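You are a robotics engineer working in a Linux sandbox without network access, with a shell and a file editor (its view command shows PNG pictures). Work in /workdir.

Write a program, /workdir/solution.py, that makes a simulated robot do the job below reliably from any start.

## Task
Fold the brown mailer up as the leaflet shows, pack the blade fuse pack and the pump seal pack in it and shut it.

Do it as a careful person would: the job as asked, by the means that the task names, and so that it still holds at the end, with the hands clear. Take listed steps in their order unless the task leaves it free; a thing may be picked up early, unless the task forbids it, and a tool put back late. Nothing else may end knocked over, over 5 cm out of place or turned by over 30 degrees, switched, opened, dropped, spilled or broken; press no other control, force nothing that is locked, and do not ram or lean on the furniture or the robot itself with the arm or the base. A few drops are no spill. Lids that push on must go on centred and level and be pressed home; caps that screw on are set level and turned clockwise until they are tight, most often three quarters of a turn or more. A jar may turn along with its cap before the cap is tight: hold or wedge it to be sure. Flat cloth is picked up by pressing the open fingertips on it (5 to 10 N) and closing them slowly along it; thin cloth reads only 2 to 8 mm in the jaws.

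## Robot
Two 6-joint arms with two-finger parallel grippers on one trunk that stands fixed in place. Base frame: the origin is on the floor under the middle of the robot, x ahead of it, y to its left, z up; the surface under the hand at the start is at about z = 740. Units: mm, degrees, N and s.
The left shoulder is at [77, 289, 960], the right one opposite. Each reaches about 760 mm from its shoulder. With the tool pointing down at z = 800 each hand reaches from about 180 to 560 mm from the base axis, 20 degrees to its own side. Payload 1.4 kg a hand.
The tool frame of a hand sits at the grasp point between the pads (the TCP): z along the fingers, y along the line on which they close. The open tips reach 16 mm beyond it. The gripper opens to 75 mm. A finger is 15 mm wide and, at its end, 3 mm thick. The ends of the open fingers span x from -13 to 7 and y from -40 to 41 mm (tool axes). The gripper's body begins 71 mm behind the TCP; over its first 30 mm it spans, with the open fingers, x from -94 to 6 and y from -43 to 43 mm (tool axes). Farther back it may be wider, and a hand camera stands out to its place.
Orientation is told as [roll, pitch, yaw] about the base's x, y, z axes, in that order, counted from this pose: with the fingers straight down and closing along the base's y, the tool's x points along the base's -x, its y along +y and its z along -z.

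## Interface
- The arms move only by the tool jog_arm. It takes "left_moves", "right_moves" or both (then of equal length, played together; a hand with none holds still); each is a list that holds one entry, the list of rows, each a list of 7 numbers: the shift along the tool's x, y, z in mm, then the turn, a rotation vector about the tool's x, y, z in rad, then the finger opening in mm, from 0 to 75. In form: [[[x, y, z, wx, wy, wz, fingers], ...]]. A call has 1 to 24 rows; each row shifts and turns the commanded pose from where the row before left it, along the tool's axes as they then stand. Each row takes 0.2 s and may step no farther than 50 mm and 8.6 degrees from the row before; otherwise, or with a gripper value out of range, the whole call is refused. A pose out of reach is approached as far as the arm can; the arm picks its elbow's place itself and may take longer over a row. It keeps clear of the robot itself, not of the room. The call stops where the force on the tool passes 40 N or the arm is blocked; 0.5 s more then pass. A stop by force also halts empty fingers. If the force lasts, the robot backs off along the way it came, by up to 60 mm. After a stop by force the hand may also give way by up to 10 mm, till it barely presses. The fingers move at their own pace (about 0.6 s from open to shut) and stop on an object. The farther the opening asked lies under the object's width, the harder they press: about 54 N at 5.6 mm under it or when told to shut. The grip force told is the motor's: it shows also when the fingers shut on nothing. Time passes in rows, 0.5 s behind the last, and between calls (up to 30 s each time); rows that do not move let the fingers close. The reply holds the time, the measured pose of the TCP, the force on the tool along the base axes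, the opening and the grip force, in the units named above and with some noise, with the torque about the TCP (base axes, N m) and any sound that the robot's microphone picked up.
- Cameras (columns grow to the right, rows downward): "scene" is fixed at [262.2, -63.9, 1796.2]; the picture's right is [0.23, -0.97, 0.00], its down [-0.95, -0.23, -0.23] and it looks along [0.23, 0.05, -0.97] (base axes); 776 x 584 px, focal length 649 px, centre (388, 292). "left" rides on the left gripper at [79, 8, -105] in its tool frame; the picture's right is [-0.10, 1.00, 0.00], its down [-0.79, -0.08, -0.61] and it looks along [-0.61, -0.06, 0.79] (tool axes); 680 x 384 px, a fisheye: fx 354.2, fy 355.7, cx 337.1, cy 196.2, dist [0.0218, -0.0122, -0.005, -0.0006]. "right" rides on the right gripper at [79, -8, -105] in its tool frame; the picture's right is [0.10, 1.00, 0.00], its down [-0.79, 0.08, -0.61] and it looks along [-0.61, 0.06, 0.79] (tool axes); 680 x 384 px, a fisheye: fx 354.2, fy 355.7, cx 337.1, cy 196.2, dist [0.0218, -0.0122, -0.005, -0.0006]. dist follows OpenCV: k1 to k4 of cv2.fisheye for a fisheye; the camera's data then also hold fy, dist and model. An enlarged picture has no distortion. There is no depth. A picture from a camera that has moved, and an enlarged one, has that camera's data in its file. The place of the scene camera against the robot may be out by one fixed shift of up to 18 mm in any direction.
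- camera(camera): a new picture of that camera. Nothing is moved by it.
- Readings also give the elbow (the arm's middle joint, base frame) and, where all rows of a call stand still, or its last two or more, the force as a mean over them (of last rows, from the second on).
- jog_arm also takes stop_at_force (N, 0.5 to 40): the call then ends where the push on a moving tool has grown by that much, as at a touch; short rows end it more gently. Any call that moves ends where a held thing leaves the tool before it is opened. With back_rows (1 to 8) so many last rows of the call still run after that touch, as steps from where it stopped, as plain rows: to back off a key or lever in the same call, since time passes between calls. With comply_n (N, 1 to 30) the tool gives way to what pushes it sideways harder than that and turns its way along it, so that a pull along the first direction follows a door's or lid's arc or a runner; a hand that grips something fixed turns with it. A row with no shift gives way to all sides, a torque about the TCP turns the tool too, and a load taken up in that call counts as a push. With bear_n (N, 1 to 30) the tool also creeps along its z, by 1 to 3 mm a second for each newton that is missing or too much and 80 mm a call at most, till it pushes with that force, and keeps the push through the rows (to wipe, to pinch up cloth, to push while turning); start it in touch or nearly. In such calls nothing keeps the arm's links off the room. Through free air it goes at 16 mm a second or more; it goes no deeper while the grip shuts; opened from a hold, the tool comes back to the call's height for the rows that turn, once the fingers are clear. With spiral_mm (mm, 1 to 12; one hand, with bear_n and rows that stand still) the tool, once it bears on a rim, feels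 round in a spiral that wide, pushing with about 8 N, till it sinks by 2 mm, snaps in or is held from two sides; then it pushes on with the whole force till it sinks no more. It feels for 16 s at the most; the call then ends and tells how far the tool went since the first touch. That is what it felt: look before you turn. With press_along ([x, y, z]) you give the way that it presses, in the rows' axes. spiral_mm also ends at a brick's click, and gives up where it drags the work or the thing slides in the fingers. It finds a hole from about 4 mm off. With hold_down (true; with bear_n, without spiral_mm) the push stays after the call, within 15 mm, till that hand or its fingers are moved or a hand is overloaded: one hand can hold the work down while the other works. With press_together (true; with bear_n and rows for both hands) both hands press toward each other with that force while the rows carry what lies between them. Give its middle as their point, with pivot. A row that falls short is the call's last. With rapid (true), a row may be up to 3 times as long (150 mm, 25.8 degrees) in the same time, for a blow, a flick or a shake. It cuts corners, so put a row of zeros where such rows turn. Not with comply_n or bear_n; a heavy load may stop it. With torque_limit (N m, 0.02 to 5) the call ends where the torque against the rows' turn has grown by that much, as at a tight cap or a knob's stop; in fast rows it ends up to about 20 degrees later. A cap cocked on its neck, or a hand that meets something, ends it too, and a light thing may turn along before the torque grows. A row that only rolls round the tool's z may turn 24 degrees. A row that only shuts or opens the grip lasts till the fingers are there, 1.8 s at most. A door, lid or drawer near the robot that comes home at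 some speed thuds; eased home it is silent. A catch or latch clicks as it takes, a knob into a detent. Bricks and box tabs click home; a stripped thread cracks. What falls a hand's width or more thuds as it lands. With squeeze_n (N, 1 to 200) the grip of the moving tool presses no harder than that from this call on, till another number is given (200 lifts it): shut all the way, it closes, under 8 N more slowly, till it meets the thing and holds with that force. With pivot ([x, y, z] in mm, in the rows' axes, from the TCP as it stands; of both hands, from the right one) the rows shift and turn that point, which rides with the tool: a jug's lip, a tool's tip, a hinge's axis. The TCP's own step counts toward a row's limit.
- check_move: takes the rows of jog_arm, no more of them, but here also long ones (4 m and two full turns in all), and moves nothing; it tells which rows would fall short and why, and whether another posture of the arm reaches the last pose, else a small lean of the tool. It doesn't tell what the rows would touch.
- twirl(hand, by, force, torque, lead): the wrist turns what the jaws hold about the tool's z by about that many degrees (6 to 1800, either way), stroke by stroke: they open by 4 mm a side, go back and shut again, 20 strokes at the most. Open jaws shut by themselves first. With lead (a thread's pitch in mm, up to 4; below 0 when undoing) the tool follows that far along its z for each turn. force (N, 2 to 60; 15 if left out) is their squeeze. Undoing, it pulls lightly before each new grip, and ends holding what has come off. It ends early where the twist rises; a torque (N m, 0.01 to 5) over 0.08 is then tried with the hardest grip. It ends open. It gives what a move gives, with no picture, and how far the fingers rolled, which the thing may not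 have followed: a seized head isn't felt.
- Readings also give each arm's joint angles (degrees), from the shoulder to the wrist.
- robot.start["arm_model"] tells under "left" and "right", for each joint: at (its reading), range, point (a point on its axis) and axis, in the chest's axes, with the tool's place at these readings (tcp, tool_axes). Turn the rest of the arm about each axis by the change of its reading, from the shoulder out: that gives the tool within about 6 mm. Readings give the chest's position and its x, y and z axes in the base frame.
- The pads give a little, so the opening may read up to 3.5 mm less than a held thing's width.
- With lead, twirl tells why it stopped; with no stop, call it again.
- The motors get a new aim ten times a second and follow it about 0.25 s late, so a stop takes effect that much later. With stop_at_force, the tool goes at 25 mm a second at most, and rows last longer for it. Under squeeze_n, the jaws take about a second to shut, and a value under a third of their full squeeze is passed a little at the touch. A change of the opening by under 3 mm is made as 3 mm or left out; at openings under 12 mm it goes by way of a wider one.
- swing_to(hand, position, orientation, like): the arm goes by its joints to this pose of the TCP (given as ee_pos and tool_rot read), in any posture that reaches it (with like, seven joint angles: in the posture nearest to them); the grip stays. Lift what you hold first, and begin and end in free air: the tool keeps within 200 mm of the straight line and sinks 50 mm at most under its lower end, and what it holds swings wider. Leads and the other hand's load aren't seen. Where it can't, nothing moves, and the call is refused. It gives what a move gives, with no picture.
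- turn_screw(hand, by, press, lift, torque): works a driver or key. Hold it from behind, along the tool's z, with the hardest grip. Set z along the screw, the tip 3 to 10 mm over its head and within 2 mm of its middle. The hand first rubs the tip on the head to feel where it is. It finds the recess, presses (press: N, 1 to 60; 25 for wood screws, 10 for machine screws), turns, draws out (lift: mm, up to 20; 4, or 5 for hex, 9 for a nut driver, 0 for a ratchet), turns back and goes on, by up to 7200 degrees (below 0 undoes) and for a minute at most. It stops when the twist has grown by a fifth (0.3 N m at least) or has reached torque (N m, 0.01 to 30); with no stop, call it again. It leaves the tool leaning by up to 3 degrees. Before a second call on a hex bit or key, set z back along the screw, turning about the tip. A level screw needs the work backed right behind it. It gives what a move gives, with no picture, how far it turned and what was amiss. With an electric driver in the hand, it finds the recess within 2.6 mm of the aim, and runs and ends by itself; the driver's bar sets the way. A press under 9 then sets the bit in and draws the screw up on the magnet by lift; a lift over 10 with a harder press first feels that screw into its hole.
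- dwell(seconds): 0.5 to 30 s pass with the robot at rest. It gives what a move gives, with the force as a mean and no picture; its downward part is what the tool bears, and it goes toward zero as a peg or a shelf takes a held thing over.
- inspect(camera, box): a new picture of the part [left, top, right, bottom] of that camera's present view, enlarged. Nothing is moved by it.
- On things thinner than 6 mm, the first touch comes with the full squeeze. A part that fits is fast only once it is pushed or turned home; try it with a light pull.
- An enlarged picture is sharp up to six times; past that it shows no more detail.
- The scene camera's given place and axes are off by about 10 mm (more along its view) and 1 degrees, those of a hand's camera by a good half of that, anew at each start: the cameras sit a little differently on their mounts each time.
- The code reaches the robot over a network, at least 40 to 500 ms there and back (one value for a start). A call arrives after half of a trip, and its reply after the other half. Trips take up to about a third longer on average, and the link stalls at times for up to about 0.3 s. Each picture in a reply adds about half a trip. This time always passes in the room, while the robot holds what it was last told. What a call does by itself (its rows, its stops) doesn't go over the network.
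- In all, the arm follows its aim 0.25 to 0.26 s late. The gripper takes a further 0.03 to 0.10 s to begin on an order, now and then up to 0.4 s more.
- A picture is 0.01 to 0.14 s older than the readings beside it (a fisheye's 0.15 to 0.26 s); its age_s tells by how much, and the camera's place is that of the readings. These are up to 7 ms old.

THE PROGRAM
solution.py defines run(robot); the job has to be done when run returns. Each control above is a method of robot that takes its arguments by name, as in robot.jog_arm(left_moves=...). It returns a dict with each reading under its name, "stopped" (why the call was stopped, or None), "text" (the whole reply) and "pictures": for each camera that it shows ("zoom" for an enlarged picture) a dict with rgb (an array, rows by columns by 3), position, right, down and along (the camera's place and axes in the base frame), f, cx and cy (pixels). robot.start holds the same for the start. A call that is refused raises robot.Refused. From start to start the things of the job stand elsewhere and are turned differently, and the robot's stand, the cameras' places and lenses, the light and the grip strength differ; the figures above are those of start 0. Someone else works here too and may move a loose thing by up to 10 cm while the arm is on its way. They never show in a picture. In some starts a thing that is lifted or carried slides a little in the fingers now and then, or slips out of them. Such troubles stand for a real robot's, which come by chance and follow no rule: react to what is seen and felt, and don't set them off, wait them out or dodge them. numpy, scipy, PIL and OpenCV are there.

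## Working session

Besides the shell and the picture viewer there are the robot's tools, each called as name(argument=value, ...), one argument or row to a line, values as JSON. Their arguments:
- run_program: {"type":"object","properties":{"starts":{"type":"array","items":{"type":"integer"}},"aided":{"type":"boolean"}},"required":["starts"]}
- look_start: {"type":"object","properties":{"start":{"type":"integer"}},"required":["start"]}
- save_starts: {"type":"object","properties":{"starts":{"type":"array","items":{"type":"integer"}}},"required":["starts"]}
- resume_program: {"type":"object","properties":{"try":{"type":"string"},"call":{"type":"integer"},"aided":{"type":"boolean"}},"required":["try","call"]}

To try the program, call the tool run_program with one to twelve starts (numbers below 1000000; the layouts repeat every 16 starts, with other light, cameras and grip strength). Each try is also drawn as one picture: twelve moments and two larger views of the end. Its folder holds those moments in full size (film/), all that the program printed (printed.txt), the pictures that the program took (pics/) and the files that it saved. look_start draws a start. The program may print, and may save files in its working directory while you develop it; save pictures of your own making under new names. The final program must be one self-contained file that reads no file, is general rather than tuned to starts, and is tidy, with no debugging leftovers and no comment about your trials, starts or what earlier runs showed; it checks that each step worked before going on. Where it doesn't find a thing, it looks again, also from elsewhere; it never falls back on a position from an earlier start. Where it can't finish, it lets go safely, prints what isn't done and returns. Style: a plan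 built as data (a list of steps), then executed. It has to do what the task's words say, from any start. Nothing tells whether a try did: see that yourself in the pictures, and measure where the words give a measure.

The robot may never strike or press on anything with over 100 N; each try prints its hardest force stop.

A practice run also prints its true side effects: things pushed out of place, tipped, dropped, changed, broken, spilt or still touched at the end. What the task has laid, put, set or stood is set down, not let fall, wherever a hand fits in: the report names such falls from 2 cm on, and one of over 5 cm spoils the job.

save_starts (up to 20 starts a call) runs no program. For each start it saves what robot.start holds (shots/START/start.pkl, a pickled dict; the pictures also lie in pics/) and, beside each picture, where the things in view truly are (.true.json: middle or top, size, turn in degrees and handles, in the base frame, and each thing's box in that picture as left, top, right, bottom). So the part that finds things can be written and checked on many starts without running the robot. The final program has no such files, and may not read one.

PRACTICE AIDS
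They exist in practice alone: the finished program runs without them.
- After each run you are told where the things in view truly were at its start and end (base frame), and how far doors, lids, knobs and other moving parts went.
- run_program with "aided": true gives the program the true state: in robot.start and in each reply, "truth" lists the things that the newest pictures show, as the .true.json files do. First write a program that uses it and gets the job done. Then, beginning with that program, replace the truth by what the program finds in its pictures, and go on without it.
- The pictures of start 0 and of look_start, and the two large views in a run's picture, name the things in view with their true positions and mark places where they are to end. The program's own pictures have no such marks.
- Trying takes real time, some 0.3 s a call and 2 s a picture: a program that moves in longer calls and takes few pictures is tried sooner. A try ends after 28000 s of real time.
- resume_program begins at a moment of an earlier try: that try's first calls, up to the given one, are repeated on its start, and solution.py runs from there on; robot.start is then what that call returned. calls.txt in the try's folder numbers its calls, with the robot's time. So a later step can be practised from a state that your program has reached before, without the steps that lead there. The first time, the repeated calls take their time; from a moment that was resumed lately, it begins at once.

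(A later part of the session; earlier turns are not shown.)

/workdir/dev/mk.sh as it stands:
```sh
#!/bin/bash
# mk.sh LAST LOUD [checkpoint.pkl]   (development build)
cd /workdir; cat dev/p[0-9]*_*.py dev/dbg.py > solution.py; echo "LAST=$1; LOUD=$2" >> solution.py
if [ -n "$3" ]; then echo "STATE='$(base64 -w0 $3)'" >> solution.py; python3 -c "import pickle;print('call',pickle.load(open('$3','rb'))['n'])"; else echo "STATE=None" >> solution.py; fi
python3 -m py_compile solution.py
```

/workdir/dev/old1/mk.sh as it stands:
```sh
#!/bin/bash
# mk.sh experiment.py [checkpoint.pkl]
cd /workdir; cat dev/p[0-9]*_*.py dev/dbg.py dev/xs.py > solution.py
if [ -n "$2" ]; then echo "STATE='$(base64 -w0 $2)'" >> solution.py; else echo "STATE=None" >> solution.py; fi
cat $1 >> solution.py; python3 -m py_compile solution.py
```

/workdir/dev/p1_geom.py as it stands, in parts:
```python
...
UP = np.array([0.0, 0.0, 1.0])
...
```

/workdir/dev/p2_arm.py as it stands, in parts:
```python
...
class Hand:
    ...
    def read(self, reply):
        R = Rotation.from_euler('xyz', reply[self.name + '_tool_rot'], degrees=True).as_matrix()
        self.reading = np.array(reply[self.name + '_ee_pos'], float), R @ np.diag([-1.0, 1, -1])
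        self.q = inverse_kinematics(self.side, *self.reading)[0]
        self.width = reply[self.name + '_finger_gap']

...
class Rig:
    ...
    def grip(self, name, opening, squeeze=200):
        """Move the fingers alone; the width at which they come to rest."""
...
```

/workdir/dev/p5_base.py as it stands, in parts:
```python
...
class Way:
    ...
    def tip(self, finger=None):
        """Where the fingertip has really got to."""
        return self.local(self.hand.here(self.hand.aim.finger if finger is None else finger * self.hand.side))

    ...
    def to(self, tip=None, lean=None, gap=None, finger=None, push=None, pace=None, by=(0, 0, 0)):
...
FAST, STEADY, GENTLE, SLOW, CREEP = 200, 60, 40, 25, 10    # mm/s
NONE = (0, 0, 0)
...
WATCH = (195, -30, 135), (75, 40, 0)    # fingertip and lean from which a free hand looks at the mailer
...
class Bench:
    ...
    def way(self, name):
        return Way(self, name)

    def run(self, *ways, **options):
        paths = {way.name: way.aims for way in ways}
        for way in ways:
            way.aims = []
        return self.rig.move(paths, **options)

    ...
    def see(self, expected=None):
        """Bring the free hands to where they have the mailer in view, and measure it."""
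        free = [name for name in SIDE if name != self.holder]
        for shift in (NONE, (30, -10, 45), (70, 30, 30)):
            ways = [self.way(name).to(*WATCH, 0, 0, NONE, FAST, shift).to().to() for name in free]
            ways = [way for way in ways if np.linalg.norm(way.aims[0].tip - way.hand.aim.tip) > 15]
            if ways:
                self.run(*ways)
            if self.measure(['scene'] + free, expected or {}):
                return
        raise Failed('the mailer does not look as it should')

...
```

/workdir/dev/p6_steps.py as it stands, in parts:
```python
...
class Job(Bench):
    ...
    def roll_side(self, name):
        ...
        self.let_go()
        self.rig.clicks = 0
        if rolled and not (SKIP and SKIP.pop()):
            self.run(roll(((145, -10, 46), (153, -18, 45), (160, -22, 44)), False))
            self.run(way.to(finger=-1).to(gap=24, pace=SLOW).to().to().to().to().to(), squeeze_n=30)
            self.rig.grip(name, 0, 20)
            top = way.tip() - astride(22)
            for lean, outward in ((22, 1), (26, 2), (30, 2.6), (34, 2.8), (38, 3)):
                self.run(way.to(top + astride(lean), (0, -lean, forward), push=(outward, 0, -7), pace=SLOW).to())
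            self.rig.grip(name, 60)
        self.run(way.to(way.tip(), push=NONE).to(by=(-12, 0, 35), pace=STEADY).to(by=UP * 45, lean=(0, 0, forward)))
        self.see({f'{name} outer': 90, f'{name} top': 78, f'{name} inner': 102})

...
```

```bash
cd /workdir; d=$(ls -d runs/* | tail -1); grep -v '^      \.\|!!' $d/log.txt | cut -c1-150
```

```text
18 roll the right side wall in call 348 t=685
   #353 374,-12,-88 d3,-1,-1 q0.90/421 F=86 B=81 lid=6 eFL=92 eBL=88 eFR=86 eBR=91 oR=21
   #358 373,-12,-87 d3,-1,-0 q0.91/277 F=92 eBL=92(87)
   #381 BAD 373,-12,-87 d101,152,-78 tilt6 q0.00/0 F=92(82) eBL=92(86) oL=-1(-91) oR=20(90) tR=4(67) iR=3(112)
   #386 BAD 373,-12,-87 d107,185,-78 tilt4 q0.00/0 F=92(82) eBL=92(86) oL=-1(-94) oR=20(90) tR=4(67) iR=3(113)
   #391 BAD 373,-12,-87 d79,222,-78 tilt8 q0.00/0 F=92(82) eBL=92(86) oR=20(90) tR=4(67) iR=3(112)
FAILED 18 roll the right side wall in call 391: the mailer does not look as it should | ['F=92 eBL=92(87)', 'F=92(82) eBL=92(86) oL=-1(-91) oR=20(90) 
```

```bash
cd /workdir && sed -n '/#353/,/#381/p' runs/068_start12/log.txt | cut -c1-130
```

```text
   #353 374,-12,-88 d3,-1,-1 q0.90/421 F=86 B=81 lid=6 eFL=92 eBL=88 eFR=86 eBR=91 oR=21
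      .354 hold l[53 -58 45] e[1 -1 -4] p[-0 0 0] g36 |  | 371 -11 -87
      .356 hold l[56 -60 40] e[3 -2 -4] p[-0  0 -19] g3 | F=90 | 370 -11 -87
   #358 373,-12,-87 d3,-1,-0 q0.91/277 F=92 eBL=92(87)
      .360 raise_side r[169 -23 83] e[-0 -1 -3] p[-0.4 0  0.3] g74 | oR=49 tR=5 iR=4 | 370 -11 -87
      .361 raise_side r[148 -24 98] e[-2 -2 -0] p[-0.7 -0  0.4] g74 | eFR=88 oR=62 | 370 -11 -87
      .362 raise_side r[123 -22 109] e[-2 0 1] p[-0.6 0.1 0.2] g74 | oR=75 | 370 -11 -87
      .363 raise_side r[101 -24 112] e[-1 -2 1] p[-0.4 0.1 -0 ] g74 | eFR=89 oR=87 | 370 -11 -87
      .364 roll_side r[78 -23 115] e[-5 -1 6] p[-2.1 0 -0.6] g74 | oR=90 tR=14 iR=12 | 370 -11 -87
      .365 roll_side r[65 -23 107] e[-5 -1 4] p[-1.4 0.1 -1.8] g75 | tR=29 | 370 -11 -87
      .366 roll_side r[54 -23 94] e[-4 -1 1] p[-0.5 0.2 -2.7] g75 | tR=48 iR=15 | 370 -11 -87
      .367 roll_side r[48 -23 76] e[-0 -1 -4] p[0.6 0.3 -3.1] g75 | tR=66 iR=18 eBR=93 | 370 -11 -87
      .368 roll_side r[48 -23 57] e[6 -1 -7] p[0.8 0.4 -2.9] g75 | tR=78 iR=31 | 370 -11 -87
      .369 roll_side r[43 -22 48] e[1 -0 -4] p[0.3 0.5 -2.2] g63 | iR=40 eBR=96 | 370 -11 -87
      .370 roll_side r[46 -21 39] e[-3 1 -1] p[0.2 0.5 -1.7] g54 | iR=49 eBR=93 | 370 -11 -87
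      .371 roll_side r[56 -20 29] e[-1 2 -1] p[0.4 0.5 -1.2] g44 | iR=64 | 370 -11 -87
      .372 roll_side r[56 -22 26] e[-0 -2 -3] p[0 0 -2] g44 | iR=66 | 370 -11 -87
      .373 let_go l[51 -57 44] e[-3 1 3] p[-0 0 0] g3 | eBR=91 | 370 -11 -87
      .375 let_go l[169 -58 132] e[-1 12 2] p[-0 0 0] g36 | eFL=88 oR=89 F=86 | 370 -11 -87
      .376 roll_side r[40 -22 107] e[-3 1 1] p[0 0 0] g44 | oL=2 tR=76 F=82 iR=64 eBR=89 | 354 -1 -85 tilt26
      .377 see l[194 -31 133] e[-1 -1 -2] p[-0 0 0] g0 r[194 -17 134] e[-1 13 -1] p[0 0 0] g8 | oL=-91 tR=68 iR=112 | 273 -163 -10
   #381 BAD 373,-12,-87 d101,152,-78 tilt6 q0.00/0 F=92(82) eBL=92(86) oL=-1(-91) oR=20(90) tR=4(67) iR=3(112)
```

```bash
cd /workdir && python3 - <<'E'
p='dev/p6_steps.py'; s=open(p).read()
s=s.replace("""pace=SLOW).to())
            self.rig.grip(name, 60)
""","""pace=SLOW).to())
        self.rig.grip(name, 66)
""").replace("self.run(way.to(way.tip(), push=NONE).to(by=(-12, 0, 35), pace=STEADY).to(by=UP * 45, lean=(0, 0, forward)))",
"self.run(way.to(way.tip(), push=NONE).to(by=(-8, 0, 30), pace=STEADY).to(by=UP * 50, lean=(0, 0, forward)))")
open(p,'w').write(s)
p='dev/p5_base.py'; s=open(p).read()
s=s.replace("to(*WATCH, 0, 0, NONE, FAST, shift)","to(*WATCH, None, 0, NONE, FAST, shift)")
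open(p,'w').write(s)
E
dev/mk.sh 99 0 runs/062_start12/ck_18.pkl
```

```text
call 348
```

resume_program(
  try="062_start12",
  call=348,
  aided=true,
)

```text
start 12: the program ran to its end; ended at 747 s after 44 calls; force stops 0; side effects: spares box right side is still touched; spares box right inner is still touched; picture: runs/069_start12/film.png
truly, at the start (base frame, mm): brown mailer middle [423.0, -52.0, 741.0], turned -79.0 degrees; blade fuse pack middle [403.0, 315.0, 749.0], turned -10.0 degrees; brown mailer inside top [427.0, -51.0, 743.0], turned -79.0 degrees; pump seal pack middle [416.0, -358.0, 749.0], turned -89.0 degrees; brown mailer right front ear middle [360.0, -186.0, 741.0], turned to -0.0 degrees (shut 90.0, open 0.0); brown mailer left front ear middle [316.0, 50.0, 741.0], turned to -0.0 degrees (shut 90.0, open 0.0); brown mailer left wall top middle [393.0, 110.0, 741.0], turned to 0.0 degrees (shut 90.0, open 0.0); brown mailer left outer wall middle [399.0, 76.0, 741.0], turned to -0.0 degrees (shut 90.0, open 0.0); brown mailer left inner wall middle [386.0, 144.0, 741.0], turned to 0.0 degrees (shut 90.0, open 0.0); brown mailer right outer wall middle [447.0, -180.0, 741.0], turned to -0.0 degrees (shut 90.0, open 0.0); brown mailer right wall top middle [454.0, -214.0, 741.0], turned to 0.0 degrees (shut 90.0, open 0.0); brown mailer front wall middle [337.0, -68.0, 741.0], turned to 0.0 degrees (shut 90.0, open 0.0); brown mailer right inner wall middle [460.0, -248.0, 741.0], turned to 0.0 degrees (shut 90.0, open 0.0); brown mailer left back ear middle [486.0, 82.0, 741.0], turned to 0.0 degrees (shut 90.0, open 0.0); brown mailer right back ear middle [531.0, -154.0, 741.0], turned to 0.0 degrees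 (shut 90.0, open 0.0); brown mailer back wall middle [510.0, -35.0, 741.0], turned to -0.0 degrees (shut 90.0, open 0.0)
truly, at the end (base frame, mm): brown mailer middle [341.0, -215.0, 835.0], turned -25.0 degrees; blade fuse pack middle [459.0, 385.0, 749.0], turned 1.0 degrees; brown mailer inside top [341.0, -212.0, 838.0], turned -25.0 degrees; pump seal pack middle [416.0, -358.0, 749.0], turned -89.0 degrees; brown mailer right front ear middle [387.0, -285.0, 903.0], turned to 86.3 degrees (shut 90.0, open 0.0); brown mailer right inner wall middle [391.0, -264.0, 949.0], turned to 51.6 degrees (shut 90.0, open 0.0); brown mailer right outer wall middle [421.0, -261.0, 919.0], turned to 40.9 degrees (shut 90.0, open 0.0); brown mailer right wall top middle [423.0, -271.0, 950.0], turned to 58.4 degrees (shut 90.0, open 0.0); brown mailer right back ear middle [400.0, -212.0, 931.0], turned to 87.1 degrees (shut 90.0, open 0.0); brown mailer front wall middle [309.0, -274.0, 841.0], turned to 84.4 degrees (shut 90.0, open 0.0); brown mailer back wall middle [338.0, -155.0, 879.0], turned to 68.5 degrees (shut 90.0, open 0.0); brown mailer right lid wing middle [375.0, -179.0, 1012.0], turned to 1.4 degrees (shut 90.0, open 0.0); brown mailer lid middle [292.0, -140.0, 951.0], turned to 6.1 degrees (shut 90.0, open 0.0); brown mailer left front ear middle [242.0, -217.0, 797.0], turned to 88.3 degrees (shut 90.0, open 0.0); brown mailer left back ear middle [255.0, -144.0, 824.0], turned to 86.1 degrees (shut 90.0, open 0.0); brown mailer tuck flap middle [247.0, -128.0, 1019.0], turned to -0.0 degrees (shut 90.0, open 0.0)
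truly, parts that move: brown mailer right front ear turns from 90 (shut) to 0 (open) degrees: -0 at the start, -0 to 90.1 on the way, 86.3 at the end; brown mailer left front ear turns from 90 (shut) to 0 (open) degrees: -0 at the start, -0 to 91.7 on the way, 88.3 at the end; brown mailer left wall top turns from 90 (shut) to 0 (open) degrees: 0 at the start, -0.3 to 1.7 on the way, 1.7 at the end; brown mailer left outer wall turns from 90 (shut) to 0 (open) degrees: -0 at the start, -0 to 0.1 on the way, 0.1 at the end; brown mailer left inner wall turns from 90 (shut) to 0 (open) degrees: 0 at the start, 0 to 0.3 on the way, 0.3 at the end; brown mailer right outer wall turns from 90 (shut) to 0 (open) degrees: -0 at the start, -0 to 90.4 on the way, 40.9 at the end; brown mailer right wall top turns from 90 (shut) to 0 (open) degrees: 0 at the start, 0 to 81 on the way, 58.4 at the end; brown mailer front wall turns from 90 (shut) to 0 (open) degrees: 0 at the start, 0 to 90.1 on the way, 84.4 at the end
   #382 BAD 374,-11,-87 d59,137,-63 tilt37 q0.04/17 F=91(84) B=79(68) eFL=94(88) eBL=92(86) oR=21(46) tR=3(59) iR=3(51)
   #387 BAD 374,-11,-87 d58,165,-57 tilt48 q0.00/0 F=91(84) B=79(68) eFL=94(88) eBL=92(86) oR=21(33) tR=3(58) iR=3(51)
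   #392 BAD 374,-11,-87 d33,204,-62 tilt39 q0.03/10 F=91(84) B=79(68) eFL=94(88) eBL=92(86) oR=21(41) tR=3(58) iR=3(52)
FAILED 18 roll the right side wall in call 392: the mailer does not look as it should | ['F=91 eBL=92(87)', 'F=91(84) B=79(68) eFL=94(88) eBL=92(86) oR=21(46) tR=3(59) iR=3(51)', 'F=91(84) B=79(68) eFL=94(88) eBL=92(86) oR=21(33) tR=3(58) iR=3(51)', 'F=91(84) B=79(68) eFL=94(88) eBL=92(86) oR=21(41) tR=3(58) iR=3(52)']
steps 18  t=745
```

```bash
cd /workdir; d=$(ls -d runs/* | tail -1); grep -v '^      \.\|!!' $d/log.txt | cut -c1-150
```

```text
18 roll the right side wall in call 348 t=685
   #353 374,-12,-88 d3,-1,-1 q0.89/414 F=86 B=81 lid=6 eFL=92 eBL=88 eFR=85 eBR=91 oR=21(23)
   #358 374,-11,-87 d3,-1,0 q0.91/275 F=91 eBL=92(87)
   #382 BAD 374,-11,-87 d59,137,-63 tilt37 q0.04/17 F=91(84) B=79(68) eFL=94(88) eBL=92(86) oR=21(46) tR=3(59) iR=3(51)
   #387 BAD 374,-11,-87 d58,165,-57 tilt48 q0.00/0 F=91(84) B=79(68) eFL=94(88) eBL=92(86) oR=21(33) tR=3(58) iR=3(51)
   #392 BAD 374,-11,-87 d33,204,-62 tilt39 q0.03/10 F=91(84) B=79(68) eFL=94(88) eBL=92(86) oR=21(41) tR=3(58) iR=3(52)
FAILED 18 roll the right side wall in call 392: the mailer does not look as it should | ['F=91 eBL=92(87)', 'F=91(84) B=79(68) eFL=94(88) eBL=92(86) o
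```

```bash
cd /workdir; ls; ls dev; wc -l dev/p*.py; cat dev/mk.sh; ls runs | tail -12
```

```text
__pycache__
dev
old
pics
runs
shots
solution.py
start0
arm.py
build.sh
clr.py
core.py
dbg.py
exp.py
fake.py
flatfit.py
kin.py
mk.sh
model.py
mont.py
old1
p1_geom.py
p2_arm.py
p3_mailer.py
p4_vision.py
p4b_see.py
p5_base.py
p6_steps.py
t_lib.py
t_old.py
t_search.py
xs.py
   60 dev/p1_geom.py
  275 dev/p2_arm.py
   77 dev/p3_mailer.py
  104 dev/p4_vision.py
  234 dev/p4b_see.py
  277 dev/p5_base.py
  593 dev/p6_steps.py
 1620 total
#!/bin/bash
# mk.sh LAST LOUD [checkpoint.pkl]   (development build)
cd /workdir; cat dev/p[0-9]*_*.py dev/dbg.py > solution.py; echo "LAST=$1; LOUD=$2" >> solution.py
if [ -n "$3" ]; then echo "STATE='$(base64 -w0 $3)'" >> solution.py; python3 -c "import pickle;print('call',pickle.load(open('$3','rb'))['n'])"; else echo "STATE=None" >> solution.py; fi
python3 -m py_compile solution.py
060_start14
061_start14
062_start12
062_start3
062_start9
063_start12
064_start12
065_start12
066_start12
067_start12
068_start12
069_start12
```

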